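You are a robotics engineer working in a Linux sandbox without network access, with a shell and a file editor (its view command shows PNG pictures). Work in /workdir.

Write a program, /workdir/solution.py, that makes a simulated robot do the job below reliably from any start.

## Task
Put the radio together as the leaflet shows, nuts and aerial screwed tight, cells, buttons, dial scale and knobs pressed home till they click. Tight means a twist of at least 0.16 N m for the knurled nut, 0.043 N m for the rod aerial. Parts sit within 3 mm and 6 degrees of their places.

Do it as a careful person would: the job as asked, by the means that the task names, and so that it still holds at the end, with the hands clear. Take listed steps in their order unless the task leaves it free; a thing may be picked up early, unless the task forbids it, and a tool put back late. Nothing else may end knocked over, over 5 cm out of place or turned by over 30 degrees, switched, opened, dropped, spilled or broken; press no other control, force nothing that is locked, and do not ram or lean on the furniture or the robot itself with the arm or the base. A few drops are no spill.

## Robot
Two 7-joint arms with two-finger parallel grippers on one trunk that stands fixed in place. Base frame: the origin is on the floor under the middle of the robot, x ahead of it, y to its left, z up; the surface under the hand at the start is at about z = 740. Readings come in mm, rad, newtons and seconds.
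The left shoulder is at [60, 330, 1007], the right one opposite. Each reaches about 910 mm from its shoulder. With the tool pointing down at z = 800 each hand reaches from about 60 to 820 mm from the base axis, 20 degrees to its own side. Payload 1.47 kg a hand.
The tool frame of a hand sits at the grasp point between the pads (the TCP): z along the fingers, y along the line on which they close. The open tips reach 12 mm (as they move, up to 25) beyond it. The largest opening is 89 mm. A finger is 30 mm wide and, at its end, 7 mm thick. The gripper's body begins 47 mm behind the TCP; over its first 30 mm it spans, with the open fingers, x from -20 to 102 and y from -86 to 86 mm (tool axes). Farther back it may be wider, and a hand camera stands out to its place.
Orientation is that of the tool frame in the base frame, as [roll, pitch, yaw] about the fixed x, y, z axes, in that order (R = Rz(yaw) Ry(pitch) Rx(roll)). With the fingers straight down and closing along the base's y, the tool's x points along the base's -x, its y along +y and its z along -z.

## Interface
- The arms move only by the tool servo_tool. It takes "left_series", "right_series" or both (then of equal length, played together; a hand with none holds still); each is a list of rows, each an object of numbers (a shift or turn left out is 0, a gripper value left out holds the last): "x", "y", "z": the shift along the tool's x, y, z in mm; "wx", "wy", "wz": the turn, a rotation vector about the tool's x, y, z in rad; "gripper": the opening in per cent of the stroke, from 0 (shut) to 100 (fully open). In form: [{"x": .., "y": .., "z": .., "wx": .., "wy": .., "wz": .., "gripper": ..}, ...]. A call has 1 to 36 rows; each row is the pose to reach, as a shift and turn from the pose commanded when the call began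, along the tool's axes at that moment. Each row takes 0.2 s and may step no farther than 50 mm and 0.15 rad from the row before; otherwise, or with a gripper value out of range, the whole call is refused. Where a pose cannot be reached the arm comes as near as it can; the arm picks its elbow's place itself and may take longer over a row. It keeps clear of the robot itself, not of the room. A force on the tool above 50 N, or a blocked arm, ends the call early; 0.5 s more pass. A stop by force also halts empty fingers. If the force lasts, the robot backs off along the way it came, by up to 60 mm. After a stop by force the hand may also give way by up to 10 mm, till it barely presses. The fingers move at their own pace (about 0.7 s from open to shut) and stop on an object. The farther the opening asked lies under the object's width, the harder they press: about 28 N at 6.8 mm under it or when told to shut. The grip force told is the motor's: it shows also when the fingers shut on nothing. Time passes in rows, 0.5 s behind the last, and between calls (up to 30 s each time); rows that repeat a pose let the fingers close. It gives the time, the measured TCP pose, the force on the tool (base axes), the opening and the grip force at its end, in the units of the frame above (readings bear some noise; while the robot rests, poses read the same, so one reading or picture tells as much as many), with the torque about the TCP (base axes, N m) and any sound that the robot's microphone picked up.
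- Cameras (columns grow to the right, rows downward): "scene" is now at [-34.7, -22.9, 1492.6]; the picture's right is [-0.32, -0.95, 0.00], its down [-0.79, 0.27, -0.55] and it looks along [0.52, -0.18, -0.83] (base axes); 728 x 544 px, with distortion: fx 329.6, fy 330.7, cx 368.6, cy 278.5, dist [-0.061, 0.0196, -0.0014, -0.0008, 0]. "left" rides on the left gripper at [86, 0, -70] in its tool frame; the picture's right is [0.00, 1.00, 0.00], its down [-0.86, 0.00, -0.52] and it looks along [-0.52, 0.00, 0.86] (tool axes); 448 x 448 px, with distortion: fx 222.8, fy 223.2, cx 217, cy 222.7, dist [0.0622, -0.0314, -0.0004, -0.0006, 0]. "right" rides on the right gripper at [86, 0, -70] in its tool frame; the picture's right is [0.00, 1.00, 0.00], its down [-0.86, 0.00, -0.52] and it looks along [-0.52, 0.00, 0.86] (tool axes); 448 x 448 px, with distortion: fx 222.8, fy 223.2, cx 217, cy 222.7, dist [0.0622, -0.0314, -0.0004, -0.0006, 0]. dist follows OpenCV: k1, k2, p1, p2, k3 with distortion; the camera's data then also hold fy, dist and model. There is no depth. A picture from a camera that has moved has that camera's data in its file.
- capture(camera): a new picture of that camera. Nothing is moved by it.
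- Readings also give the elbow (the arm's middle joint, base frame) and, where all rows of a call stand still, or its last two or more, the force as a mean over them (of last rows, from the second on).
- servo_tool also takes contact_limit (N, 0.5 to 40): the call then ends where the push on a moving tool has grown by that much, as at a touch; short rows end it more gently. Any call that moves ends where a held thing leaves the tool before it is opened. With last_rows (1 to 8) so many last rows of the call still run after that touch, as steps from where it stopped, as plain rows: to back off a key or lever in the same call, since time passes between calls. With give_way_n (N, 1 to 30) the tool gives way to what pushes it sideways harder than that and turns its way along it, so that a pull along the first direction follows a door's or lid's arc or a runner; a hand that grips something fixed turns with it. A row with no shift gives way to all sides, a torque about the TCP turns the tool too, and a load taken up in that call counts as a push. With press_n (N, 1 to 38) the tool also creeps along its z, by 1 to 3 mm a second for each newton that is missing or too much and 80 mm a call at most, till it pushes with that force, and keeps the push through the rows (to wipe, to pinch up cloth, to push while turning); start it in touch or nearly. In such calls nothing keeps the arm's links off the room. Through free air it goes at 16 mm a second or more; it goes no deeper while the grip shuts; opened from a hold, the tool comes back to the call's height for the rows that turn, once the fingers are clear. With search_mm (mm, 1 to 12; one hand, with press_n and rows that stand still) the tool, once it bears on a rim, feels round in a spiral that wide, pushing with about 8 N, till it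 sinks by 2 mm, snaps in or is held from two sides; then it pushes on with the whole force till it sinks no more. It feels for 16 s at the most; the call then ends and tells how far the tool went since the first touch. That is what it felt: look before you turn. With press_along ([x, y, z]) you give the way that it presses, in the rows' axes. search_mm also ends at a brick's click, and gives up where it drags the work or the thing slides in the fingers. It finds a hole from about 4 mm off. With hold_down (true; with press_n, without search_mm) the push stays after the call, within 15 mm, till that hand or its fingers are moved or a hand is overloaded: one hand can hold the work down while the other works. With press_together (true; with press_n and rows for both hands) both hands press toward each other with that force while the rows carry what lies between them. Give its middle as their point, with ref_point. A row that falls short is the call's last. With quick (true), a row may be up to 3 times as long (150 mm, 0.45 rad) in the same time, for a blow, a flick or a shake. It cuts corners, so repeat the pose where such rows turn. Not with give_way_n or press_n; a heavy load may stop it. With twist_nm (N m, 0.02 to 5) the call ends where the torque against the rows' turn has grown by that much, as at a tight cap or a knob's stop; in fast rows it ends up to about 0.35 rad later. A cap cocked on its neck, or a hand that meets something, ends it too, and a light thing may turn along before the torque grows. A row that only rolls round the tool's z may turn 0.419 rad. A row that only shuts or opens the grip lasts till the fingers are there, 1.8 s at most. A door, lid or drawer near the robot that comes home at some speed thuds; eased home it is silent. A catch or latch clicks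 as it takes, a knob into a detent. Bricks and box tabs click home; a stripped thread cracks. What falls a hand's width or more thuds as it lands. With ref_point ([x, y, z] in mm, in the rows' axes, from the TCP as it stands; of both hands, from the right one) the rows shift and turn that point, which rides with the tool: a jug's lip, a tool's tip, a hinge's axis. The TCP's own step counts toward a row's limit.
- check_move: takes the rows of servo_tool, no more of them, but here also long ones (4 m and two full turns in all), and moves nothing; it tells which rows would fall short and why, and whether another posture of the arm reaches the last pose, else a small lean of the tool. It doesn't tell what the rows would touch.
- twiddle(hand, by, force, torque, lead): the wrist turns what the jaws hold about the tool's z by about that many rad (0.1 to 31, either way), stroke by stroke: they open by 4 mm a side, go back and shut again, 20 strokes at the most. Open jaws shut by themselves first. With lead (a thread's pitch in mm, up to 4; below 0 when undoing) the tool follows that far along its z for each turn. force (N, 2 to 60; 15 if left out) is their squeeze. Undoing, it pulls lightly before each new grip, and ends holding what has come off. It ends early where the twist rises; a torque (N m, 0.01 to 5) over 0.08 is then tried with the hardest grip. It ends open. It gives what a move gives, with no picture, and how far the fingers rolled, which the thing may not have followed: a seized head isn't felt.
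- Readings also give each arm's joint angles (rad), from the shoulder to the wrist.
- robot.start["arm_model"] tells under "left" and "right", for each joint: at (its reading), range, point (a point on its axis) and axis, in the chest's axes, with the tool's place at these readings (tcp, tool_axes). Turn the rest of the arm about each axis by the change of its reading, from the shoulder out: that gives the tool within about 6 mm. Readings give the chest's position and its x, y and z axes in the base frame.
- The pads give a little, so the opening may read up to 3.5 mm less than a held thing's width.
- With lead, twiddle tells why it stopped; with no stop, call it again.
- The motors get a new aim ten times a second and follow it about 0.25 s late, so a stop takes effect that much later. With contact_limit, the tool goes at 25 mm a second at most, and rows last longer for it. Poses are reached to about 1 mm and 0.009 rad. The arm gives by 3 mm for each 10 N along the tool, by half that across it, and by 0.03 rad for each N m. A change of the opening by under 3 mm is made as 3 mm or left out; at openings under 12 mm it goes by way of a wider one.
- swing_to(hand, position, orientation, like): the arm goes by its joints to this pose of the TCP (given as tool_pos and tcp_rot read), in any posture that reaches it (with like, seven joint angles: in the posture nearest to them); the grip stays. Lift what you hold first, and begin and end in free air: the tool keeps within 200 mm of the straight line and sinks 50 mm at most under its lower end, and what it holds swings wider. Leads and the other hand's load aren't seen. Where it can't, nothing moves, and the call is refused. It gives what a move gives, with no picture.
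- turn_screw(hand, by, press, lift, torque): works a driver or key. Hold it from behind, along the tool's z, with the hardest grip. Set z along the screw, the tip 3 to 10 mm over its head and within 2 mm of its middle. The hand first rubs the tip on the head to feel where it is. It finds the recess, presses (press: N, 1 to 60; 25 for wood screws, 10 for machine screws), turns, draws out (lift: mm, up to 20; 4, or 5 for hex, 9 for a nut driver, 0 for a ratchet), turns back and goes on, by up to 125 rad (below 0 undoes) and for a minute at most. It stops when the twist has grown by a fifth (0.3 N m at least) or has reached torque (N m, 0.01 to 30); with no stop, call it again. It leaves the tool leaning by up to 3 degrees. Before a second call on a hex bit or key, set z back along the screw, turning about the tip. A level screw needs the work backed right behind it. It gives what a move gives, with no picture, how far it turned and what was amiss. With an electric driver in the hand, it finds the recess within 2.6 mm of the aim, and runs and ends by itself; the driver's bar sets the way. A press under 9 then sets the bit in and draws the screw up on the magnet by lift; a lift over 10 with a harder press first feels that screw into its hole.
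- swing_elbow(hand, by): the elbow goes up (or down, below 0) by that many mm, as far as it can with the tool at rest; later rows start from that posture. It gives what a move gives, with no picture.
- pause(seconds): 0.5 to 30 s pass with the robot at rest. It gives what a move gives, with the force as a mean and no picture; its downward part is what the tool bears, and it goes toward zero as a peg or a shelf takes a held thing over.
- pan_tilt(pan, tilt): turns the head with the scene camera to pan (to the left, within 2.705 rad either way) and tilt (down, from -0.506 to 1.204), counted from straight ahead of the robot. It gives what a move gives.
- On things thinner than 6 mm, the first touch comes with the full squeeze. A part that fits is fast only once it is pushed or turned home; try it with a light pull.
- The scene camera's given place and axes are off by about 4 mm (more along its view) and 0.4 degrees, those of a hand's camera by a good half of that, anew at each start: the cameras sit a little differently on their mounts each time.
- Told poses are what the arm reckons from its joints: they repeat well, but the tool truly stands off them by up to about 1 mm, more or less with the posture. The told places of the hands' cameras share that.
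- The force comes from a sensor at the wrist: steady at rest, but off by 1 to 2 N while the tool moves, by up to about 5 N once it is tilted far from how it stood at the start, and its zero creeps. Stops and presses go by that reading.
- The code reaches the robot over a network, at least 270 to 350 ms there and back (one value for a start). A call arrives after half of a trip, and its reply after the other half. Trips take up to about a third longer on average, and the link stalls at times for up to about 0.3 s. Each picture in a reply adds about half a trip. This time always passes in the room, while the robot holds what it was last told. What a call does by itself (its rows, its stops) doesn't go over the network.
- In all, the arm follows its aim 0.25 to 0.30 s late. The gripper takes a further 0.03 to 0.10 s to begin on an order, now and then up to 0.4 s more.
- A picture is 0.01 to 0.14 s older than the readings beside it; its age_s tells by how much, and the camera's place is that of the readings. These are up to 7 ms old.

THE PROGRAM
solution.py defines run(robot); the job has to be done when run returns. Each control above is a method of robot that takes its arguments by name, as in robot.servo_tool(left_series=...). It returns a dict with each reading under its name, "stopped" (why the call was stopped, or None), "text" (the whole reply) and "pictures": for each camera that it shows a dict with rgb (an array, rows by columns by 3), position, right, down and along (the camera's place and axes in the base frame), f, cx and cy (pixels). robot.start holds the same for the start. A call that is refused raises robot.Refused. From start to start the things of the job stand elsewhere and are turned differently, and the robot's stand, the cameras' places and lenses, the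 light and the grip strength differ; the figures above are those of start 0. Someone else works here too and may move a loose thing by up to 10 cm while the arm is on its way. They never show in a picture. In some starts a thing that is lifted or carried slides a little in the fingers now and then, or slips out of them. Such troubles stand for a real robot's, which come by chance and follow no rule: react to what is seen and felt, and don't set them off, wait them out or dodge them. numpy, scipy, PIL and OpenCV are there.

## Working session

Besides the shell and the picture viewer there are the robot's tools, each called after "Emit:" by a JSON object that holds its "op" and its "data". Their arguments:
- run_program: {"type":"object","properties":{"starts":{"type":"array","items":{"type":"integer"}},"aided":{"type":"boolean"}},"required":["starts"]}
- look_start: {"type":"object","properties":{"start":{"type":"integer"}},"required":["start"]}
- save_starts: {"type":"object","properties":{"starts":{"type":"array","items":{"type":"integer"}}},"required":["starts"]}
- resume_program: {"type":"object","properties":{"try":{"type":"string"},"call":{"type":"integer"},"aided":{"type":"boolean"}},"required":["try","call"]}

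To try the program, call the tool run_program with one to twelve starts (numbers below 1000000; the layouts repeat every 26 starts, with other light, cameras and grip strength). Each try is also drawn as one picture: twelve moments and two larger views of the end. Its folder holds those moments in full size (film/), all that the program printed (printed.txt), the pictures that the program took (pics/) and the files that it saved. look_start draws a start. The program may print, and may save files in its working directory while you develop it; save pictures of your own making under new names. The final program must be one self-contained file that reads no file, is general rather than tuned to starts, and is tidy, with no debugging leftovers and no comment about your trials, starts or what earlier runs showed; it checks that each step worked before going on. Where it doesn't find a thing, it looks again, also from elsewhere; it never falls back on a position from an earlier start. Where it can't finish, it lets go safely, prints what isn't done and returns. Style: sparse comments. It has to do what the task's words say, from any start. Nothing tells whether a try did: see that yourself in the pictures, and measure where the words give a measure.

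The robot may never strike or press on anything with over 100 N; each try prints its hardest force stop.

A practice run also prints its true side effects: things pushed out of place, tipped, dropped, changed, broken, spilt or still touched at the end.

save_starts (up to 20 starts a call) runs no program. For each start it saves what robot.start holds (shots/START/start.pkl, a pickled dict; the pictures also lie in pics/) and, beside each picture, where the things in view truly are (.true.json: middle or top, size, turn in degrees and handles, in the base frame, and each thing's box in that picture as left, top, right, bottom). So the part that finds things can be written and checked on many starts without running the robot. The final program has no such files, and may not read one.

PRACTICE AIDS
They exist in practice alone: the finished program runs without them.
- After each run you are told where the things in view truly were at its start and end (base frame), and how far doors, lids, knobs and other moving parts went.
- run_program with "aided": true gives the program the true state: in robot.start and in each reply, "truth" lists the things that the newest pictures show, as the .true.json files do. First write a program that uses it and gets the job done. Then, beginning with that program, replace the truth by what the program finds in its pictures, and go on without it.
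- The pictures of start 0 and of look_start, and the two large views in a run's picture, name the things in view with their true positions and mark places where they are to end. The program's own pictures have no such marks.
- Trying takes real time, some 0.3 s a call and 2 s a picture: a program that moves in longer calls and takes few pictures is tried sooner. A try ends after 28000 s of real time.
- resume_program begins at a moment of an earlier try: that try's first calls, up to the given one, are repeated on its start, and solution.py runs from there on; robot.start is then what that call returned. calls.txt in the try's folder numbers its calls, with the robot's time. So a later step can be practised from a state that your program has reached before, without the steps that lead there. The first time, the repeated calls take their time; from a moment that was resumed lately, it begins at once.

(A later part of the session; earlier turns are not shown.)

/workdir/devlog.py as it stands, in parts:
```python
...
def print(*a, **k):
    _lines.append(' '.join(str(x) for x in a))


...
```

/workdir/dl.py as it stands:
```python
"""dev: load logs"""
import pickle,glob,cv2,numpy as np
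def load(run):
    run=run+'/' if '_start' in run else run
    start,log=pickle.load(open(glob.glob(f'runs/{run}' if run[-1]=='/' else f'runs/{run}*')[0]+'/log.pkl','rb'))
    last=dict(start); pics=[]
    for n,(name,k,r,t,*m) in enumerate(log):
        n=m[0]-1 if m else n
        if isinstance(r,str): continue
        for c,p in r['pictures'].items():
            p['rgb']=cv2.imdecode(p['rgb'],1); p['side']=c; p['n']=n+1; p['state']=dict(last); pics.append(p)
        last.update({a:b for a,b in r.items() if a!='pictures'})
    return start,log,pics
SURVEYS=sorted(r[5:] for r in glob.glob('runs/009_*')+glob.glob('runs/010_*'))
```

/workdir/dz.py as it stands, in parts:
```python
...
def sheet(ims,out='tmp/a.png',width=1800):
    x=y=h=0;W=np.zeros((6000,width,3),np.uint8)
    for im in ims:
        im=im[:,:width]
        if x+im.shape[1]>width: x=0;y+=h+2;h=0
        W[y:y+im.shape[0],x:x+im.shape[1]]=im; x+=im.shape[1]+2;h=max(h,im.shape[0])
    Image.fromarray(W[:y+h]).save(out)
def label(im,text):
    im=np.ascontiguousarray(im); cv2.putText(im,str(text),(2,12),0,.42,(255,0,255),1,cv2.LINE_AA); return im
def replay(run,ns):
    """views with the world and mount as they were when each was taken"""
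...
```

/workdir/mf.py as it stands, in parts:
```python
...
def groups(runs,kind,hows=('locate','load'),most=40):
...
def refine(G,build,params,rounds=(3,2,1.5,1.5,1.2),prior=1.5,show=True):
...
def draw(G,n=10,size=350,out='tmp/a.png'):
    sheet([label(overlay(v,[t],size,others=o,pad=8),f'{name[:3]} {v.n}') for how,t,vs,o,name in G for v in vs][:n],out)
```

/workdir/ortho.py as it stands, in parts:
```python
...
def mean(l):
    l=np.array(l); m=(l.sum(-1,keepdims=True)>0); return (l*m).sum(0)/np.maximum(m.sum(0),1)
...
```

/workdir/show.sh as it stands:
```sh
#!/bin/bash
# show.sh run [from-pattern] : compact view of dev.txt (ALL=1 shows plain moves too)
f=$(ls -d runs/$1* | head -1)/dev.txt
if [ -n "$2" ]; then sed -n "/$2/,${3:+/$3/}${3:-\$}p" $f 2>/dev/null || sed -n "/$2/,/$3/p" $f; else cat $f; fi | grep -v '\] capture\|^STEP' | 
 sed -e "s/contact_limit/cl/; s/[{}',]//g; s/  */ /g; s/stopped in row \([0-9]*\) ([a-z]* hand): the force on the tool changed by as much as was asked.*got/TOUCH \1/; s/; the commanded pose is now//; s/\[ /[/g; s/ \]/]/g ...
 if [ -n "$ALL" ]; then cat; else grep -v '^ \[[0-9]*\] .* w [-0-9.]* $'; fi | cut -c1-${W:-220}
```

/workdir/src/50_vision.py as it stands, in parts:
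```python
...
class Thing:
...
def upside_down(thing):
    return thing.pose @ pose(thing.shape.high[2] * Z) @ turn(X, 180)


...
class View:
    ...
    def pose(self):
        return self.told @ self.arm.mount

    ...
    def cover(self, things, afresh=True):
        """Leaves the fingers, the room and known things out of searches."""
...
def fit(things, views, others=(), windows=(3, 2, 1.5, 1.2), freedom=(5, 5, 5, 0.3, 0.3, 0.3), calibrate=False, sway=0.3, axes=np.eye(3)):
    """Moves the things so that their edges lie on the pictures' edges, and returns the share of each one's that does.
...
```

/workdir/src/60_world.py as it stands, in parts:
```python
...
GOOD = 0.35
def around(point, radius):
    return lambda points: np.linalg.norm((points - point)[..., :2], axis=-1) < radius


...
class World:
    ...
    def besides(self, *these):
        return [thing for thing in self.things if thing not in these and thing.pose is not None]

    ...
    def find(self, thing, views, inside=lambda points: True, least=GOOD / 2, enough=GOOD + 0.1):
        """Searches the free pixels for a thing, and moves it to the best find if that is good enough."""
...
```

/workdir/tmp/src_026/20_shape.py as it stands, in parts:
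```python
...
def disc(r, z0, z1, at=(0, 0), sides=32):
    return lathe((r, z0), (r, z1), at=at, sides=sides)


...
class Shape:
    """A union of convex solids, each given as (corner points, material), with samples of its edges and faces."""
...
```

```bash
cd /workdir && ./show.sh 027_start5 '=== 2' '=== 4' | grep -v 'nut ways' | head -90
```

```text
=== 2 amplifier at call 118
 locate amplifier True 0.56 [654.44 -12.22 782.96] moved [0.77 -1.24 -0.04] tilt 4.0 
 [129] 249.5 servo r 3 [652.9 -12.5 867.0] F [0.0 0.0 0.2] w 0.0 stopped in row 3 (right hand): the held thing left the tool the measured one
amplifier: the amplifier slipped out of the right hand
 locate amplifier False
 locate amplifier True 0.46 [651.89 -10.35 783.] moved [0.05 1.79 -40.26] tilt 1.4 
 locate amplifier True 0.53 [655.25 -11.62 783.] moved [3.37 -1.27 0.] tilt 5.1 
 load kept 0.55 [-0. -0.03 -0. -1.1 -0.02 0.4]
 radio 0.54 [0.21 0.33 -0.53 -2.49]
 [154] 292.4 servo r 16 cl: 4 [431.6 -323.8 862.1] F [-0.3 0.3 0.2] w 0.0 stopped in row 16 (right hand): the held thing left the tool the measured one
amplifier: the amplifier slipped out of the right hand
 locate amplifier True 0.38 [425.77 -325.05 784.22] moved [-0.42 -0.48 1.19] tilt 0.9 
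 load kept 0.50 [-0. 0.05 -0. -0.27 0. 0.47]
 radio 0.49 [-1.08 -0.31 0.36 -3.22]
 load kept 0.52 [-0. -0.01 -0. -0.76 0. 0.81]
 radio 0.5 [0.03 -0.16 0.11 0.04]
 at entry 0 0 [-0.53 0.12 -0.17 -0.71 -1.25 1.12]
 down -1.3 [-0.31 -0.41 -1.26 -0.71 -1.25 1.12] [-0.1 0.3 -0.1]
 radio 0.47 [0.11 -0.31 -0.03 -3.34]
 inspect 0.37 0.3 [-0.01 -0.21 0.01 0.65 -0.03 -0.16]
=== 3 tuner at call 203
 locate tuner True 0.5 [661.9 -89.25 778.] moved [7.74 -2.71 -0.] tilt 180.0 
 locate tuner True 0.78 [653.8 -88.02 777.94] moved [-8.1 1.23 -0.06] tilt 3.8 
 locate tuner True 0.47 [654.08 -88.38 778.] moved [0.28 -0.36 0.06] tilt 180.0 
 locate tuner True 0.73 [654.06 -88.11 777.95] moved [-0.02 0.27 -0.05] tilt 4.0 
tuner: the tuner does not stay in sight
 locate tuner True 0.57 [654.03 -89.19 778.04] moved [0.17 -0.74 0.03] tilt 2.8 
 load kept 0.59 [0.02 -0.13 0.02 0.72 0.01 0.33]
 radio 0.53 [-0.04 -0.6 -0.53 -0.37]
 load kept 0.60 [0.02 0.05 0.02 0.26 0.01 0.8]
 radio 0.57 [0.31 0.14 0.35 -0.51]
 at entry 0 0 [0.18 0.26 0.05 -1.93 -4.4 1.88]
 [293] 519.0 servo r 16 cl: 5 [408.3 -336.5 819.7] F [-0.4 -0.1 0.1] w 1.5 TOUCH 16
 down 0.4 [0.06 0.38 0.45 -1.93 -4.4 1.88] [-0.4 -0.1 0.1]
 radio 0.56 [-0.13 0.15 -0.36 -0.28]
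 inspect 0.24 0.4 [0. 0.06 0. 0.35 0. -0.58]
 radio 0.57 [0.21 -0.08 0.45 0.12]
 inspect 0.2 0.5 [0.01 0.13 -0.01 -0.4 0.03 -0.02]
 radio 0.57 [-0.26 -0.13 0.07 1.71]
 inspect 0.29 1.6 [-0.1 0.07 -0. 0.57 -0.25 0.16]
=== 4 cell at call 302
```

```bash
cd /workdir && ALL=1 W=200 ./show.sh 027_start5 '=== 11' | grep -v 'nut ways' | head -150
```

```text
=== 11 nut at call 532
 [533] 914.0 servo r 1 g40 [418.3 -285.9 920.1] F [-0.3 0.2 -0.3] w 40.1 
 [534] 915.2 servo r 1 [418.1 -286.2 930.8] F [-0.5 0.1 -0.2] w 40.1 
 [535] 917.5 swing r [251.7 -166.9 929.7] F [-0.4 0.2 -0.2] w 40.1 
 [536] 918.9 servo r 3 [251.5 -166.8 843.5] F [-0.4 0.4 -0.5] w 40.1 
 [538] 920.9 servo r 3 [316.4 -127.7 818.6] F [-0.6 0.7 -0.4] w 40.1 
 locate nut True 0.68 [319.88 -126.73 746.58] moved [-0.61 -1.78 0.] tilt 0.0 
 [540] 923.0 servo r 1 g40 [319.5 -127.4 798.8] F [-0.4 0.1 -0.1] w 40.1 
 [541] 925.0 servo r 6 cl: 5 [320.0 -127.0 770.5] F [-0.8 -0.2 -0.5] w 40.1 
 [542] 926.5 servo r 2 g0 [319.9 -127.2 770.3] F [-0.6 0.1 0.0] w 21.7 
 [543] 927.9 servo r 3 [319.9 -126.6 810.8] F [-0.3 0.7 0.1] w 14.4 
nut: the nut slipped out of the right hand
 [544] 928.6 servo r 4 [319.8 -126.5 811.6] F [-0.6 0.2 -0.2] w 0.0 stopped in row 1 (right hand): the held thing left the tool the measured one
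nut: the right hand was stopped: stopped in row 1 (right hand): the held thing left the tool the measured one
 [545] 930.3 servo r 4 [325.6 -123.4 922.9] F [-0.4 0.3 -0.2] w 0.0 
 locate nut True 0.57 [332.39 -163.61 748.29] moved [12.27 -37.14 -38.78] tilt 20.1 
 [547] 932.6 servo r 1 g40 [325.6 -123.4 922.9] F [-0.7 0.3 0.0] w 40.1 
 [548] 936.6 swing r [386.8 -85.6 869.9] F [-0.6 0.4 -0.1] w 40.1 
 [549] 937.9 servo r 2 [386.1 -85.8 814.5] F [-0.4 0.2 0.0] w 40.1 
 [551] 939.8 servo r 3 [341.0 -150.8 816.3] F [-0.4 0.0 0.1] w 40.1 
 locate nut True 0.58 [331.14 -165.13 746.58] moved [-1.25 -1.52 -1.72] tilt 0.0 
 [553] 942.2 servo r 2 [340.7 -151.2 870.4] F [-0.5 0.0 -0.1] w 40.1 
 [554] 948.2 swing r [396.4 -139.7 870.0] F [-0.7 0.4 -0.2] w 40.1 
 [555] 949.3 servo r 1 [395.9 -139.4 858.4] F [-0.5 0.1 0.0] w 40.1 
 [557] 951.2 servo r 3 [333.4 -169.5 818.3] F [-0.4 0.0 -0.1] w 40.1 
 locate nut True 0.54 [331.13 -164.54 746.58] moved [-0. 0.59 0.] tilt 0.0 
 [559] 953.4 servo r 1 g40 [330.6 -164.2 798.5] F [-0.6 0.2 -0.1] w 40.1 
 [560] 955.5 servo r 6 cl: 5 [331.0 -164.8 770.9] F [-0.5 0.3 0.0] w 40.1 
 [561] 957.1 servo r 2 g0 [330.9 -164.8 771.0] F [-0.7 -0.1 0.1] w 21.3 
 [562] 958.7 servo r 3 [330.7 -164.2 810.9] F [-0.3 0.1 -0.1] w 0.0 stopped in row 3 (right hand): the held thing left the tool the measured one
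nut: the nut slipped out of the right hand
 [563] 960.4 servo r 4 [330.1 -158.1 922.7] F [-0.3 0.1 -0.2] w 0.0 
 locate nut True 0.56 [329.67 -165.05 748.07] moved [-0.98 -0.98 -38.41] tilt 21.9 
 fetch nut
 [565] 962.9 servo l 1 g40 [300.8 430.1 1060.2] F [0.5 0.5 0.0] w 39.5 
 [566] 966.3 swing r [330.1 -639.3 1059.4] F [-0.3 0.2 -0.1] w 0.0 
 [567] 969.6 swing l [480.8 161.5 1037.9] F [0.5 0.8 -0.3] w 39.5 
 [568] 972.0 swing l [309.6 -237.2 887.6] F [0.5 0.7 -0.3] w 39.5 
 [570] 974.4 servo l 1 [310.4 -237.4 899.1] F [0.5 0.5 -0.1] w 39.5 
 [571] 975.7 swing l [328.3 -170.7 899.7] F [0.4 1.0 -0.1] w 39.5 
 [572] 977.2 servo l 3 [328.3 -170.8 817.1] F [0.5 0.4 0.0] w 39.5 
 locate nut True 0.7 [327.9 -167.25 746.58] moved [-1.77 -2.2 -1.49] tilt 0.0 
 [574] 980.1 servo l 4 g40 [328.0 -167.1 796.2] F [0.3 0.5 -0.1] w 39.5 
 [575] 982.3 servo l 6 cl: 5 [328.0 -167.5 768.0] F [0.4 0.6 -0.4] w 39.5 
 [576] 983.9 servo l 2 g0 [328.0 -167.4 768.1] F [0.3 0.5 0.0] w 22.0 
 [577] 985.4 servo l 3 [328.1 -166.9 807.6] F [0.6 0.8 -0.3] w 22.0 
 [578] 987.1 servo l 2 [327.8 -166.9 869.6] F [0.6 0.6 -0.6] w 22.0 
 [579] 991.5 swing l [360.1 30.5 869.5] F [0.5 0.4 -0.5] w 22.0 
 [580] 993.0 servo l 3 [359.4 30.1 797.8] F [0.5 0.4 -0.3] w 22.0 
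 [581] 994.0 servo l 1 [359.9 29.7 781.7] F [0.5 0.6 -0.2] w 22.0 
 [582] 996.6 servo l 8 cl: 2.5 [359.8 29.5 768.2] F [0.5 0.4 0.1] w 22.0 TOUCH 8
 [583] 998.1 servo l 2 g38 [359.8 29.5 768.2] F [0.4 0.6 -0.2] w 38.0 
 [584] 999.3 servo l 2 [359.5 30.4 806.0] F [0.1 0.6 -0.2] w 38.0 
 [585] 1001.6 servo r 1 g40 [330.2 -640.4 1059.9] F [-0.4 0.0 -0.3] w 40.1 
 [586] 1002.9 servo l 2 [359.0 30.9 870.3] F [0.7 0.7 -0.5] w 38.0 
 [587] 1005.2 swing l [300.0 430.3 1059.9] F [0.6 0.6 -0.5] w 38.0 
 [588] 1008.1 swing r [474.3 -322.8 959.5] F [-0.4 0.1 -0.1] w 40.1 
 [589] 1010.9 swing r [320.2 -39.1 870.1] F [-0.6 0.2 0.0] w 40.1 
 [590] 1012.0 servo r 1 [320.6 -39.1 843.8] F [0.0 0.2 0.0] w 40.1 
 [592] 1014.0 servo r 3 [357.7 25.9 818.4] F [-0.2 0.2 -0.1] w 40.1 
 locate nut True 0.6 [359.83 29.56 746.58] moved [-0.17 -0.44 0.] tilt 0.0 
 [594] 1016.4 servo r 2 [358.5 25.1 870.6] F [-0.5 0.2 -0.1] w 40.1 
 [595] 1018.2 swing r [362.6 -50.7 870.1] F [-0.2 0.2 -0.1] w 40.1 
 [596] 1019.2 servo r 1 [363.0 -50.0 843.9] F [-0.3 0.3 0.2] w 40.1 
 [598] 1021.3 servo r 3 [360.6 24.9 818.6] F [-0.3 -0.1 0.1] w 40.1 
 locate nut True 0.66 [359.88 29.74 746.58] moved [0.04 0.19 0.] tilt 0.0 
 [600] 1023.5 servo r 2 g40 [360.8 29.8 798.5] F [-0.6 0.3 0.1] w 40.1 
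 [601] 1025.6 servo r 6 cl: 5 [360.7 29.6 770.3] F [-0.5 0.0 0.0] w 40.1 
 [602] 1027.2 servo r 2 g0 [360.7 29.6 770.4] F [-0.3 0.4 0.1] w 21.3 
 [603] 1028.8 servo r 3 [360.2 30.0 810.4] F [-0.4 0.6 -0.3] w 21.3 
 [604] 1030.4 servo r 3 [361.0 30.1 930.5] F [-0.1 0.1 -0.4] w 21.3 
 [605] 1033.1 swing r [389.2 -217.0 930.2] F [-0.3 0.1 -0.2] w 21.3 
 [606] 1034.2 servo r 1 [389.2 -216.3 906.0] F [-0.5 0.2 -0.5] w 21.3 
 load kept 0.25 SLID 0.38 [0. 0.11 3.04 -0.07 0.1 -0.]
 radio 0.6 [-0.03 -0.24 -0.65 0.36]
 [608] 1035.8 servo r 1 [389.3 -217.0 903.4] F [-0.3 0.2 -0.2] w 21.3 
 [609] 1038.0 servo r 3 cl: 4 [388.8 -218.1 892.4] F [-0.5 0.1 -0.2] w 21.3 
 load kept 0.41 [0.03 0.05 0.03 -0.09 0.09 -0.]
 radio 0.58 [-0.06 0.2 -0.13 0.62]
 [611] 1039.8 servo r 2 [388.5 -217.5 888.8] F [-0.2 0.2 -0.2] w 21.3 
 at entry 0 0 [0.05 -0.22 -0.48 2.02 -1.58 -1.94]
 [612] 1041.6 servo r 5 cl: 5 [388.3 -217.5 879.6] F [0.1 -0.1 -0.4] w 21.3 
 down -1.4 [-0.05 -0.45 -1.38 1.01 -3.58 -1.94] [0.1 -0.1 -0.4]
 [613] 1103.9 twidd r by: 30 lead: 1.0 torque: 0.16 [388.1 -218.5 875.2] F [-0.5 0.3 0.0] w 32.5 fingers rolled: 19.199 | strokes: 7
 [614] 1163.6 twidd r by: 30 lead: 1.0 torque: 0.16 [388.6 -218.6 873.3] F [-0.7 0.4 -0.1] w 32.5 fingers rolled: 15.708 | strokes: 6
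 [615] 1195.8 twidd r by: 30 lead: 1.0 torque: 0.16 [388.8 -218.5 873.1] F [-0.5 0.0 0.0] w 32.5 fingers rolled: 3.176 | strokes: 4 | stopped: the twist at the wrist rose to the torque asked for
 [616] 1197.0 pause r seconds: 0.5 [388.8 -218.5 873.1] F [-0.4 0.2 0.0] w 32.5 
 [617] 1198.3 pause r seconds: 0.5 [388.8 -218.5 873.0] F [-0.4 -0.2 0.3] w 32.5 
 [618] 1199.6 pause r seconds: 0.5 [388.8 -218.5 873.0] F [-0.4 0.0 0.1] w 32.5 
 [619] 1201.5 servo r 3 g0 [388.8 -218.5 873.1] F [-0.6 -0.1 0.4] w 21.3 
 [620] 1202.9 servo r 3 press_n: 6 [389.5 -218.1 872.9] F [-1.2 -1.8 6.0] w 21.3 
 twist 0.23 38.1
 [621] 1204.8 servo r 2 g27 [389.4 -218.1 872.9] F [-0.4 0.4 0.1] w 26.4 
 [622] 1206.2 servo r 3 [388.7 -218.2 900.2] F [-0.5 0.2 0.0] w 26.4 
 radio 0.61 [-1.07 -0.03 0.3 -0.2]
 inspect 0.19 1.3 [0.16 0.01 -0.02 -0.05 0.07 0.]
nut: the nut is not home
 [624] 1207.9 servo r 1 [388.7 -219.0 930.2] F [-0.6 0.2 -0.2] w 26.4 
 [625] 1209.4 swing r [460.2 -230.1 990.1] F [-0.5 0.1 0.2] w 26.4 
 [627] 1211.8 swing r [529.4 -230.7 969.5] F [-0.6 0.3 -0.3] w 26.4 
 [629] 1215.0 swing r [680.3 -469.9 969.6] F [-0.3 0.2 -0.4] w 26.4 
 [631] 1218.1 swing r [460.4 -470.4 989.8] F [-0.7 0.2 0.1] w 26.4 
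 [633] 1220.4 swing r [459.6 -710.7 990.0] F [-0.4 0.2 0.3] w 26.4 
 [635] 1222.5 swing r [550.0 -710.4 969.9] F [-0.5 -0.1 -0.4] w 26.4 
 [637] 1224.7 swing r [619.8 -590.7 980.0] F [-0.3 0.2 -0.1] w 26.4 
 [639] 1227.8 servo r 9 [619.5 -330.8 979.8] F [-0.3 0.1 -0.2] w 26.4 
 [641] 1231.0 swing l [459.5 171.7 990.4] F [0.6 0.3 -0.8] w 38.0 
 [643] 1234.1 swing l [569.8 171.4 970.0] F [0.7 0.0 -0.3] w 38.0 
 [645] 1236.4 swing r [328.8 -640.7 1059.5] F [-0.3 0.2 -0.2] w 26.4 
 [646] 1238.5 swing l [680.2 -49.1 969.8] F [0.6 -0.2 -0.5] w 38.0 
 [648] 1241.7 servo l 8 [459.7 -48.9 990.3] F [0.3 -0.1 -1.0] w 38.0 
nut: the nut is nowhere to be seen
 [650] 1244.7 swing l [299.9 430.6 1060.2] F [0.8 -0.2 -0.2] w 38.0 
 [651] 1248.0 swing r [460.3 -110.7 990.1] F [-0.7 0.5 -0.1] w 26.4 
 [653] 1250.3 swing r [529.8 -110.2 970.4] F [-0.6 0.6 0.0] w 26.4 
 [655] 1253.7 swing r [680.1 -349.1 969.9] F [-0.5 0.1 -0.3] w 26.4 
 [657] 1256.0 swing r [459.7 -349.3 990.6] F [-0.4 0.1 0.2] w 26.4 
 [659] 1258.3 swing r [459.5 -589.9 989.8] F [0.0 0.3 0.2] w 26.4 
 [661] 1261.4 swing r [549.6 -590.1 969.7] F [-0.3 0.1 -0.4] w 26.4 
 [663] 1263.7 swing r [619.6 -470.5 979.6] F [-0.6 0.1 0.0] w 26.4 
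 [665] 1266.8 servo r 9 [619.8 -210.2 980.5] F [-0.4 0.1 0.0] w 26.4 
 [667] 1270.1 swing r [330.7 -639.4 1060.1] F [-0.4 0.1 0.0] w 26.4 
 [668] 1272.6 swing l [459.3 242.5 990.0] F [0.6 -0.3 -0.6] w 38.0 
 [670] 1275.8 swing l [570.2 241.2 969.9] F [0.8 -0.2 -0.4] w 38.0 
 [672] 1278.2 swing l [680.1 20.4 970.0] F [1.1 -1.0 -0.7] w 38.0 
 [674] 1280.3 swing l [459.9 20.4 990.7] F [1.1 -0.1 -0.1] w 38.0 
 [676] 1284.1 servo r 1 g40 [329.6 -640.5 1059.9] F [-0.5 0.2 -0.2] w 39.5 
 [677] 1286.6 swing l [299.6 430.2 1060.2] F [0.9 0.0 -0.4] w 38.0 
 [678] 1288.8 swing r [376.3 -295.9 941.7] F [-0.1 0.4 0.0] w 39.5 
 [680] 1290.7 servo r 3 [387.6 -222.0 917.0] F [-0.2 0.5 -0.1] w 39.5 
 locate nut True 0.41 [388.55 -218.37 844.93] moved [0.29 -1. 0.] tilt 0.0 BARE
 [682] 1293.2 servo r 2 g40 [388.7 -218.1 896.9] F [-0.4 0.6 -0.1] w 39.5 
 [683] 1295.2 servo r 6 cl: 5 [388.6 -218.1 868.5] F [-0.5 0.3 -0.1] w 39.5 
 [684] 1296.8 servo r 2 g0 [388.6 -218.0 868.7] F [-0.6 0.2 0.2] w 22.0 
 [685] 1298.5 servo r 3 [388.6 -218.7 908.4] F [-0.3 -0.3 -6.9] w 22.0 
 [686] 1299.6 servo r 1 [388.7 -218.8 930.4] F [-0.2 0.9 -6.1] w 22.0 
 [687] 1302.0 swing r [388.5 -217.8 930.2] F [0.4 -0.1 -6.2] w 21.7 
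 [688] 1303.0 servo r 1 [387.7 -218.0 905.9] F [-0.3 0.2 -6.2] w 21.7 
 load kept 0.19 [0.05 0.1 0.05 0.01 0.01 -0.01]
 radio searched 0.06
 radio searched 0.17
 radio 0.17 [0. 0. 0. 0.]
nut: the radio is not where it was
the nut could not be fitted
 [690] 1305.7 servo r 1 [387.0 -218.1 930.5] F [-0.2 0.1 -6.9] w 21.7 
 [691] 1307.3 swing r [359.5 31.4 929.2] F [-0.3 0.4 -6.1] w 21.7 
 [692] 1309.1 servo r 5 [366.3 42.3 873.3] F [-0.1 -0.1 -2.2] w 21.3 stops so far: 1 the hardest at 62 N | stopped in row 5 (right hand): the force on the tool passed its limit at 62 N (the readings a
the right hand was stopped: stopped in row 5 (right hand): the force on the tool passed its limit at 62 N (the readings are from after the stop) the measured one
Not done: nut nut red button yellow button blue button dial scale volume knob tuning knob aerial
```

```bash
cd /workdir && ./show.sh 027_start2 '=== 8' '=== 9' | head -40;  ./show.sh 027_start2 '=== 16' '=== 17' | grep -v TOUCH | (head -24; echo ...; tail -32)
```

```text
=== 8 cabinet at call 261
 locate cabinet True 0.83 [764.72 -612.41 784.] moved [-0.09 -0.12 0.] tilt 0.0 
 locate cabinet True 0.74 [763.42 -700.11 784.] moved [-1.3 -87.7 0.] tilt 0.0 
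 fetch cabinet
 locate cabinet True 0.83 [763.55 -699.95 784.08] moved [0.14 0.16 0.08] tilt 0.1 
cabinet: there is no room to put the cabinet down
 load kept 0.77 [0.12 0.06 0.11 0.85 -0.73 -0.02]
 radio 0.49 [-0.42 0.15 -0.15 4.09]
 load kept 0.77 [0.03 -0.01 0.04 0.34 -0.32 0.17]
 radio 0.46 [0.12 0.27 -0.01 -1.41]
 at entry 0 0 [-0.26 0.26 -0.33 1.59 -4.04 -2.]
 down -0.2 [-0.54 0.26 -0.23 2.53 -1.04 -2.35] [-0.7 0. 3.1]
 radio 0.55 [0.29 0.51 -0.08 -2.57]
 inspect 0.86 0.5 [0.19 0.52 0.1 0.46 1.57 1.07]
=== 9 panel at call 290
=== 16 dial scale at call 502
 locate dial scale True 0.87 [532.69 -90.17 758.07] moved [-1.01 0.35 -0.97] tilt 0.0 
 load kept 0.74 [0.02 0.06 0.02 -2.53 -0.01 2.57]
 radio 0.75 [-0.17 -0.09 -0.24 0.89]
 load kept 0.83 [-0.02 0.02 -0.02 -0.76 0.22 0.8]
 radio 0.7 [0.28 -0.02 0.09 -0.89]
 at entry 0 0 [0.13 -0.24 -0.98 0.17 -4.6 -0.85]
 down 2.4 [-0.38 0.25 2.43 0.16 -2.6 -0.85] [-0.3 0.1 1.2]
 load kept 0.82 [-0. -0.01 -0. -0.22 0.22 0.34]
 radio 0.7 [-0.32 0.27 0.33 0.53]
 at entry 1.2 0 [0.31 1.03 -0. -3.67 3.15 -1.71]
 down 2.0 [0.17 0.88 2. -3.67 -0.85 -3.71] [-0.1 0.3 0.5]
 load kept 0.82 [-0. -0. 0. -0.07 0.23 0.21]
 radio 0.69 [0.27 -0.19 -0.12 -0.23]
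 at entry -1.2 0 [0.33 -1.48 -0.28 7.15 3.02 10.3]
 down 2.1 [-0.19 -0.43 2.13 -1.84 -2.24 -0.7] [-0.1 0.3 0.8]
 load kept 0.83 [0. 0.01 0. -0.09 0.22 0.11]
 radio 0.71 [0.2 -0.21 -0.28 -0.02]
 at entry 0 1 [1.04 -0.51 -0.22 0.93 0.12 -0.79]
 down 2.2 [1.1 -0.3 2.18 0.93 0.12 -0.79] [-0.8 0.1 1.5]
 load kept 0.83 [0. -0. 0. 0.02 0.22 -0.]
 radio 0.71 [-0.39 0.35 0.12 -0.26]
 at entry 0 -1 [-0.74 -0.51 -0.04 1.27 0.36 -0.53]
 down 2.2 [-0.97 -0.16 2.16 1.28 0.36 1.47] [-0.3 0.2 1.]
...
1.54 -0.82 -0.21 -1.57 0.67 3.65]
 down 1.9 [-1.34 -0.75 1.89 2.44 -1.31 1.64] [-0.4 0.2 0.8]
 load kept 0.85 [0.01 0.01 0.01 -0.03 0.08 0.06]
 radio 0.71 [-0.3 0. 0. 0.02]
 at entry 1.2 -1.2 [-1.27 1.01 -0.03 2.76 0.93 -7.45]
 down 1.7 [-1.34 0.66 1.67 2.77 -4.25 -2.44] [-0.3 0. 0.6]
 load kept 0.84 [-0.01 0. -0.01 0.08 0.21 -0.03]
 radio 0.7 [0.09 -0. -0.1 0.33]
 at entry -1.2 1.2 [0.79 -1.57 -0.32 -2.31 3.55 -1.76]
 down 1.9 [0.5 -1.71 1.88 -2.31 1.55 -1.75] [-0.5 0.3 1.4]
dial scale: the dial scale does not go in
 locate dial scale True 0.69 [330.46 -119.03 741.9] moved [0.46 0.97 0.] tilt 0.0 
 locate dial scale True 0.88 [330.69 -119.15 741.9] moved [0.23 -0.12 0.] tilt 0.0 
 load kept 0.73 [0.02 0.03 0.02 -1.22 -0.09 1.39]
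 radio 0.75 [-0.07 0.04 -0.15 0.24]
 load kept 0.77 [-0.04 0.04 -0.04 -0.62 0.17 0.67]
 radio 0.73 [0.23 -0. 0.23 -0.43]
 at entry 0 0 [-0.11 -0.11 -0.83 1.93 -3.56 0.31]
 down -0.1 [-0.33 -0.19 -0.13 1.93 -1.55 2.32] [-0.7 0. 3.]
 pressing from 1.5367954136078197
 pressed 18 1.2367954136078652 [-7.7 0.5 19.1]
 [698] 1415.2 servo r 3 press_n: 28 [488.2 -391.0 876.2] F [-8.3 1.4 26.9] w 0.0 heard: snap
 pressed 28 -0.06320458639208937 [-8.3 1.4 26.9]
 radio 0.78 [2.49 -0.41 -0.19 -1.16]
 inspect 0.84 -0.1 [-0.05 -0.15 0.03 0.15 -1.37 -1.84]
=== 17 volume knob at call 700
```

```bash
cd /workdir && cat ov.py loc.py; cat > q.py <<'E'
from dz import *
start,log,pics=dl.load('027_start5')
ims=[label(p['rgb'][100:400,80:380].copy(),p['n']) for p in pics if p['n'] in (538,546,552,558,573,593,599,607,610,623,681)]
sheet([cv2.resize(i,None,fx=1.5,fy=1.5,interpolation=cv2.INTER_CUBIC) for i in ims])
E
python3 q.py
```

```text
"""ov.py run n[:kinds] ... : overlays of the believed poses (as of the next capture if +) on logged pictures"""
from dz import *
run=sys.argv[1]; ims=[]; size=int(sys.argv[2])
for a in sys.argv[3:]:
    n,*k=a.split(':'); w,arms,vs=replay(run,(int(n),)); v=vs[0]; kinds=k[0].split(',') if k else []
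    ths=[t for t in w.besides() if any(t.kind.startswith(x) for x in kinds) and v.shows(t.middle,t.shape.radius)]
    ims.append(label(overlay(v,ths,size if ths else size/448,others=[t for t in w.besides() if t not in ths],whole=not ths,pad=14),n))
sheet(ims)
"""loc.py run kind n,n,.. [size]: redo a locate offline and draw it"""
from dz import *
ims=[]
for spec in sys.argv[2:]:
    kind,ns=spec.split(':'); ns=tuple(map(int,ns.split(',')))
    w,arms,vs=replay(sys.argv[1],ns); c=[t for t in w.besides() if t.kind.startswith(kind) and not t.mounted] or [t for t in w.besides() if t.kind.startswith(kind)]
    t=min(c,key=lambda t:np.linalg.norm(t.middle-vs[-1].tool[:3,3])); T=t.pose
    for v in vs: v.cover(w.besides(t))
    ok=w.find(t,vs,around(t.middle,40+t.shape.radius),GOOD,.7); print(kind,ok,round(t.quality,2),t.middle,step_between(T,t.pose)*[1,1,1,1e3,1e3,1e3])
    ims+=[label(overlay(v,[t],440,others=w.besides(t),pad=12),v.n) for v in vs]
sheet(ims)
```

View /workdir/tmp/a.png

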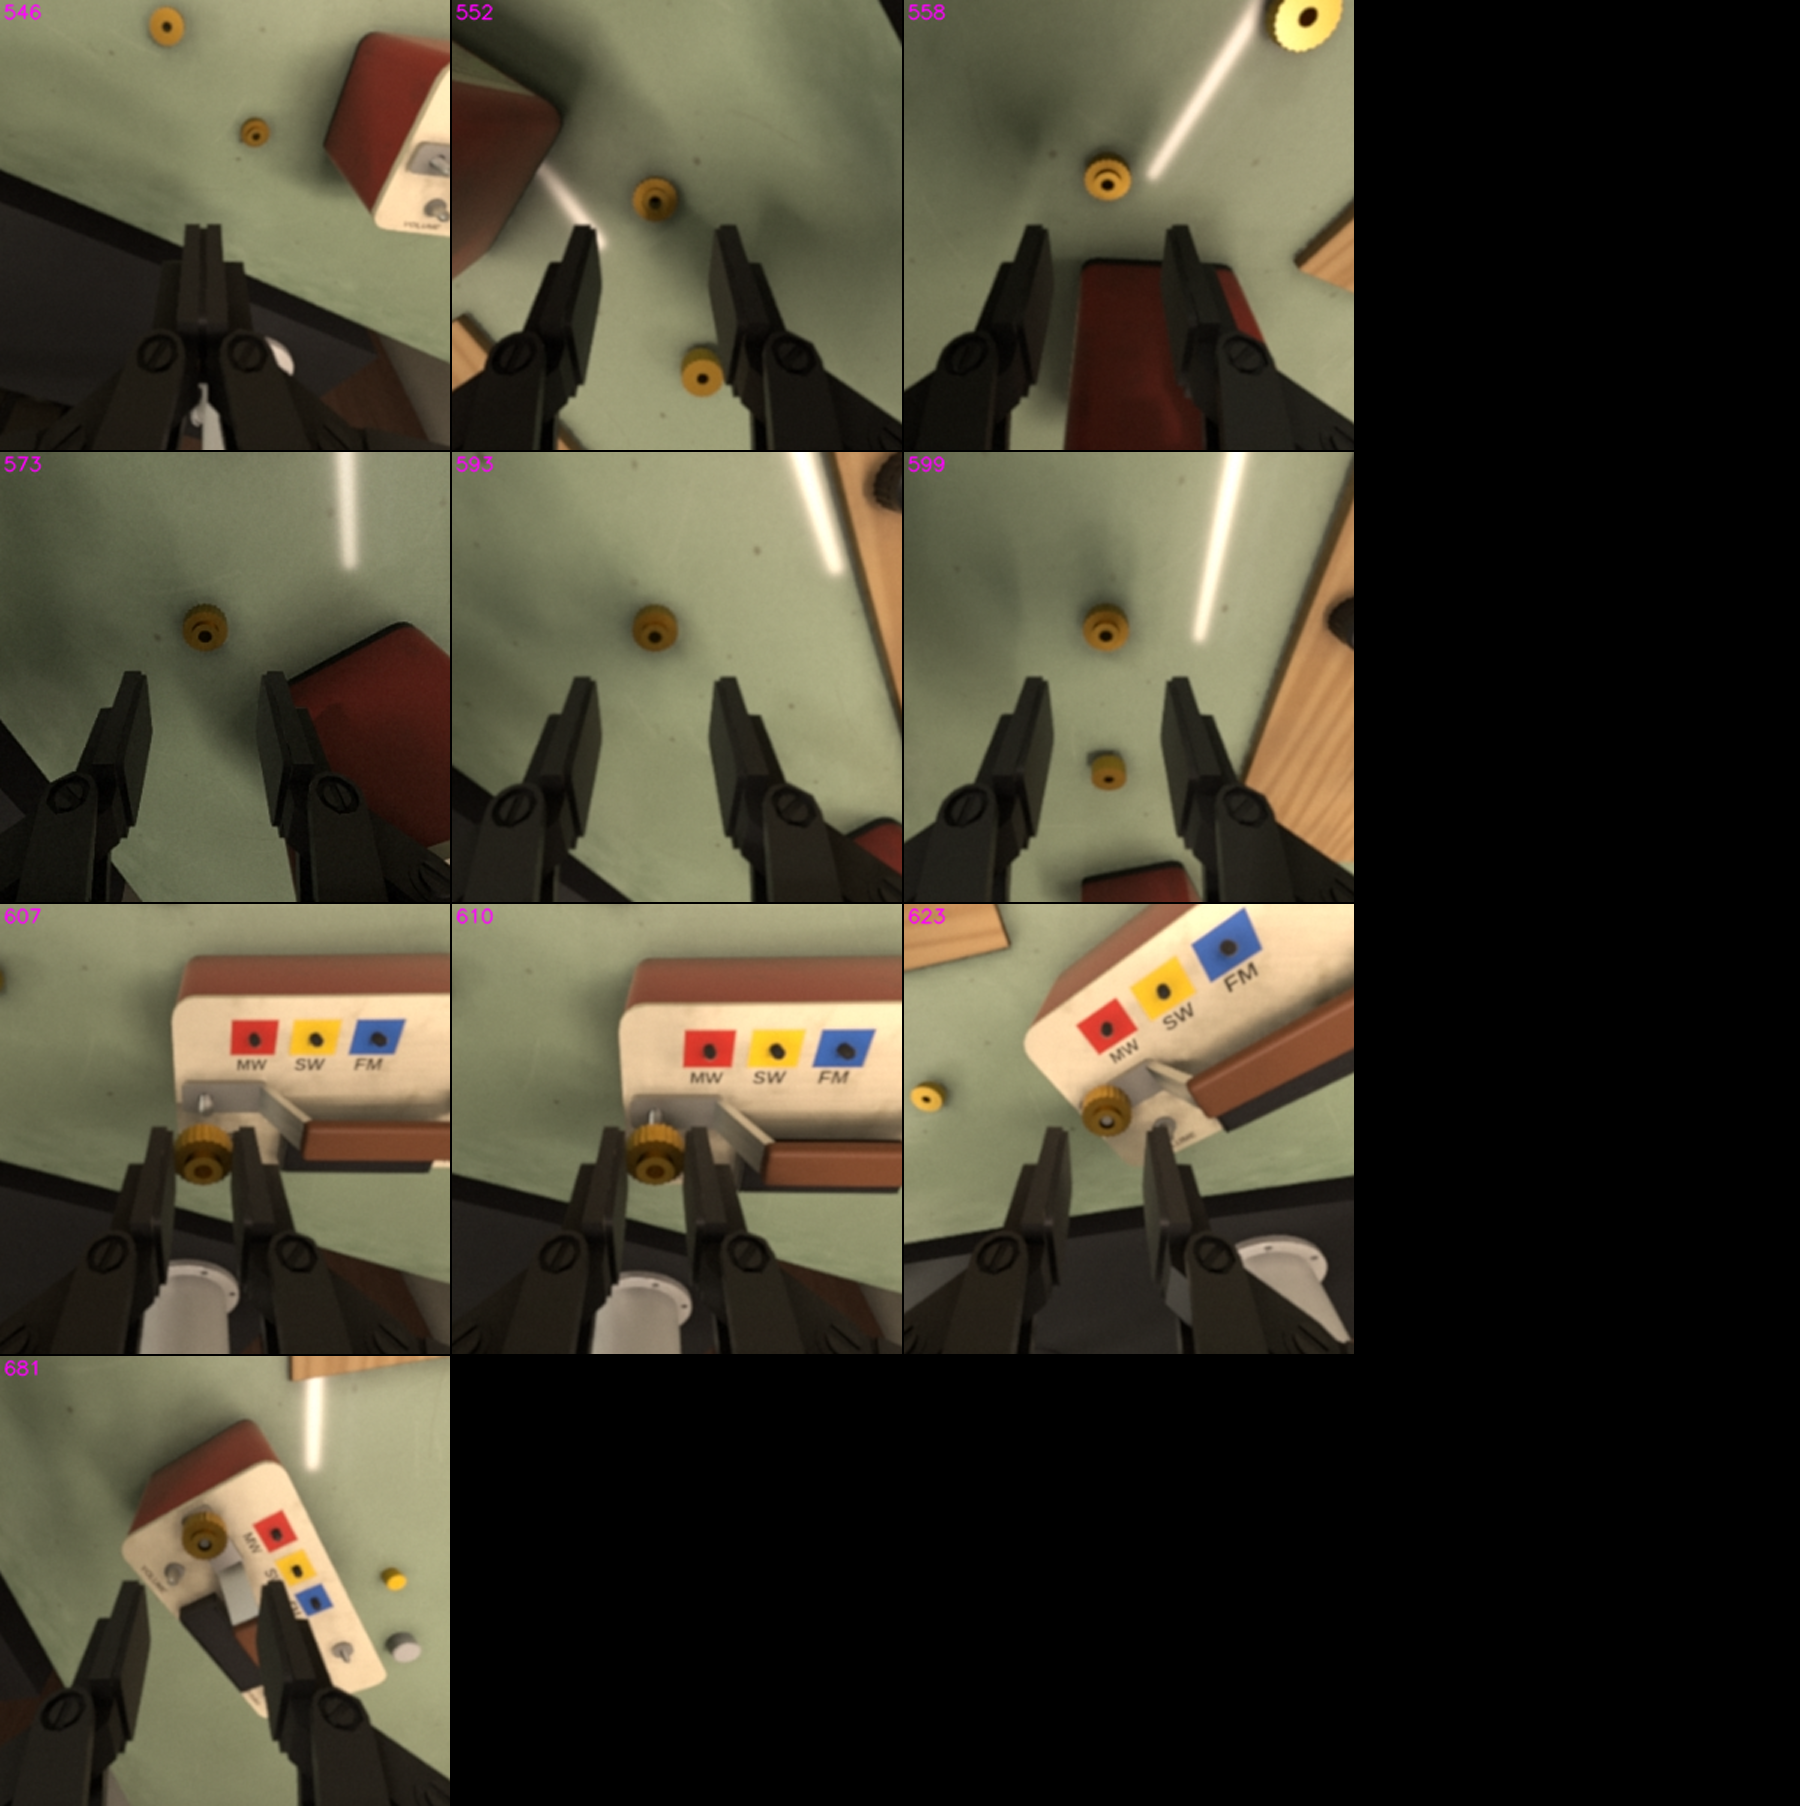

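```bash
cd /workdir && cat mf.py; cat > q.py <<'E'
from dz import *
import itertools
def model(rb,hb,rbore=3.1):
    return [(disc(rb,0,hb,sides=24),'brass'),(disc(10.87,hb,13),'brass'),(disc(rbore,13,13.15,sides=16),'plain'),(disc(rbore,-.15,0,sides=16),'plain')]
sets=[]
for run,nss in (('027_start5',((552,),(556,558),(569,573),(591,593),(597,599))),('026_start9',((444,),(448,450),(468,470)))):
    for ns in nss:
        w,arms,vs=replay(run,ns); t=min([t for t in w.besides() if t.kind=='nut' and not t.mounted],key=lambda t:np.linalg.norm(t.middle-vs[-1].tool[:3,3]))
        for v in vs: v.cover(w.besides(t))
        w.find(t,vs,around(t.middle,60),GOOD,.7); sets.append((w,vs,t)); print(ns,t.middle,t.pose[2,2])
for rb,hb in ((5.3,3.8),(6,3.8),(6.5,3.8),(7,3.8),(6,3),(6.5,3),(6,4.5),(6.5,4.5)):
    sh=Shape(model(rb,hb),1.2); out=[]
    for w,vs,t in sets:
        T=t.pose if t.pose[2,2]<0 else upside_down(t)
        th=Thing('nut',T,sh); out.append(fit([th],vs,w.besides(t),(4,3,2,1.2),(5,5,1,1e-3,1e-3,.2))[0])
    print(rb,hb,np.array(out),np.mean(out).round(3))
E
python3 q.py
```

```text
"""parametric refinement of a part's model from recorded fits"""
from dz import *
def groups(runs,kind,hows=('locate','load'),most=40):
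    out=[]
    for run in runs:
        for path in sorted(glob.glob(f'runs/{run}*')):
            name=path[5:]; recs=[r for r in pickle.load(open(path+'/records.pkl','rb')) if r[3][r[1]][0]==kind and r[0] in hows]
            if not recs: continue
            ns=sorted({n for r in recs for n in r[2]}); w,arms,vs=replay(name,tuple(ns)); V={v.n:v for v in vs}
            for how,k,n,things in recs:
                ths=[Thing(a,T) for a,T,m in things]; t=ths[k]
                if all(x in V for x in n): out.append((how,t,[V[x] for x in n],[o for o in ths if o is not t and o.pose is not None],name))
    return out[::max(1,len(out)//most)]
def refine(G,build,params,rounds=(3,2,1.5,1.5,1.2),prior=1.5,show=True):
    names=list(params); p=np.array([params[k] for k in names],float); p0=p.copy()
    corners=lambda p:np.concatenate([s for s,_ in build(**dict(zip(names,p)))])
    for window in rounds:
        solids=build(**dict(zip(names,p))); size=np.ptp(corners(p),axis=0).max(); shape=Shape(solids,max(1.2,size/60))
        D=np.stack([(corners(p+.01*e)-corners(p))/.01 for e in np.eye(len(p))],-1)
        De=D[shape.edge_ends[:,0]]*(1-shape.edge_share[:,None,None])+D[shape.edge_ends[:,1]]*shape.edge_share[:,None,None]
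        A=np.eye(len(p))/prior**2; b=-(p-p0)/prior**2; Q=[]
        for how,t,views,others,_ in G:
            t.shape=shape; flat=how!='load' and abs(abs(t.pose[2,:3]).max()-1)<1e-5
            free=np.array((3,3,.3,1e-3,1e-3,.1) if flat else (1,1,1,.03,.03,.03))
            Q.append(fit([t],views,others,(window+1,window),free,sway=.2)[0])
            if Q[-1]<.3: continue
            m=len(p)+6+3*len(views); H=np.diag(np.r_[np.zeros(len(p)),free**-2.,np.full(3*len(views),.25**-2)]); g=np.zeros(m)
            for k,v in enumerate(views):
                i=v.visible_edges(shape,t.pose,others)
                if not len(i): continue
                pts=apply(t.pose,shape.edge[i]); pull,off,st,ln=v.match(v.pose,pts,shape.along[i]@t.pose[:3,:3].T*shape.edge_length[i,None],window)
                J=np.zeros((len(i),m)); J[:,:len(p)]=np.einsum('ni,nip->np',pull@t.pose[:3,:3],De[i]); J[:,len(p):len(p)+6]=np.c_[pull,np.cross(pts-t.middle,pull)]; J[:,len(p)+6+3*k:][:,:3]=-pull
                wt=st*ln/(1+(off/(.4*window))**2); H+=(J.T*wt)@J; g+=(J.T*wt)@off
            n=len(p); K=H[:n,n:]@np.linalg.inv(H[n:,n:]); A+=H[:n,:n]-K@H[n:,:n]; b+=g[:n]-K@g[n:]
        p=p+np.linalg.solve(A,b)
        if show: print(window,np.mean(Q).round(3),dict(zip(names,p.round(2).tolist())))
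    print('sd',np.sqrt(np.diag(np.linalg.inv(A))))
def draw(G,n=10,size=350,out='tmp/a.png'):
    sheet([label(overlay(v,[t],size,others=o,pad=8),f'{name[:3]} {v.n}') for how,t,vs,o,name in G for v in vs][:n],out)
    nut ways 0.52 0.44 -1.0
(552,) [ 331.26 -165.4   746.57] -1.0000000000000002
    nut ways 0.54 0.54 -1.0
(556, 558) [ 331.13 -164.54  746.58] 0.9999999993630662
    nut ways 0.69 0.57 1.0
(569, 573) [ 327.9  -167.25  746.58] 1.0
    nut ways 0.61 0.49 1.0
(591, 593) [359.83  29.59 746.58] 1.0
    nut ways 0.66 0.55 1.0
(597, 599) [359.87  29.73 746.58] 0.9999999999999999
    nut ways 0.56 0.45 1.0
(444,) [763.6   99.2  746.58] 0.9999999999999999
    nut ways 0.66 0.58 1.0
(448, 450) [763.36  98.95 746.58] 0.9999999999999998
    nut ways 0.7 0.54 1.0
(468, 470) [ 359.82 -120.7   746.58] 0.9999999999999999
5.3 3.8 [0.55 0.56 0.64 0.53 0.58 0.59 0.63 0.62] 0.586
6 3.8 [0.56 0.59 0.67 0.56 0.59 0.57 0.64 0.65] 0.603
6.5 3.8 [0.58 0.62 0.7  0.6  0.64 0.57 0.63 0.7 ] 0.629
7 3.8 [0.59 0.6  0.65 0.55 0.59 0.56 0.64 0.65] 0.603
6 3 [0.53 0.54 0.63 0.52 0.56 0.57 0.62 0.61] 0.571
6.5 3 [0.55 0.55 0.65 0.55 0.59 0.56 0.61 0.65] 0.589
6 4.5 [0.58 0.61 0.69 0.59 0.61 0.57 0.64 0.67] 0.62
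6.5 4.5 [0.61 0.66 0.71 0.63 0.66 0.57 0.64 0.72] 0.649
```

```bash
cd /workdir && cat > q.py <<'E'
from mf import *
def model(rb,hb,r,H,rbore):
    return [(disc(rb,0,hb,sides=24),'brass'),(disc(r,hb,H),'brass'),(disc(rbore,H,H+.15,sides=16),'plain'),(disc(rbore,-.15,0,sides=16),'plain')]
G=groups(['025','026','027'],'nut',most=400)
flipped=lambda name,n:(name=='027_start5' and 546<=n<=700) or (name=='026_start9' and 444<=n<=490)
for how,t,vs,o,name in G:
    f=flipped(name,vs[-1].n); t.flipped=f
    if f and t.pose[2,2]>0:
        t.pose=upside_down(t)
print(len(G),sum(g[1].flipped for g in G))
P=dict(rb=6.5,hb=4.5,r=10.87,H=13,rbore=3.1)
refine([g for g in G if g[1].flipped],model,P)
refine([g for g in G if not g[1].flipped][::2],model,P)
draw([g for g in G if g[1].flipped],15,350)
E
python3 q.py
```

```text
43 16
3 0.534 {'rb': 6.58, 'hb': 4.38, 'r': 10.86, 'H': 12.67, 'rbore': 2.91}
2 0.556 {'rb': 6.59, 'hb': 4.38, 'r': 10.85, 'H': 12.78, 'rbore': 2.89}
1.5 0.562 {'rb': 6.59, 'hb': 4.36, 'r': 10.85, 'H': 12.81, 'rbore': 2.88}
1.5 0.568 {'rb': 6.59, 'hb': 4.36, 'r': 10.84, 'H': 12.83, 'rbore': 2.87}
1.2 0.57 {'rb': 6.58, 'hb': 4.34, 'r': 10.85, 'H': 12.78, 'rbore': 2.87}
sd [0.03 0.09 0.02 0.16 0.03]
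3 0.728 {'rb': 6.5, 'hb': 4.04, 'r': 10.84, 'H': 12.92, 'rbore': 3.06}
2 0.739 {'rb': 6.5, 'hb': 3.95, 'r': 10.84, 'H': 12.88, 'rbore': 3.06}
1.5 0.741 {'rb': 6.5, 'hb': 3.9, 'r': 10.85, 'H': 12.86, 'rbore': 3.06}
1.5 0.742 {'rb': 6.5, 'hb': 3.86, 'r': 10.85, 'H': 12.84, 'rbore': 3.06}
1.2 0.739 {'rb': 6.5, 'hb': 3.85, 'r': 10.85, 'H': 12.83, 'rbore': 3.06}
sd [1.5  0.28 0.03 0.26 0.03]
```

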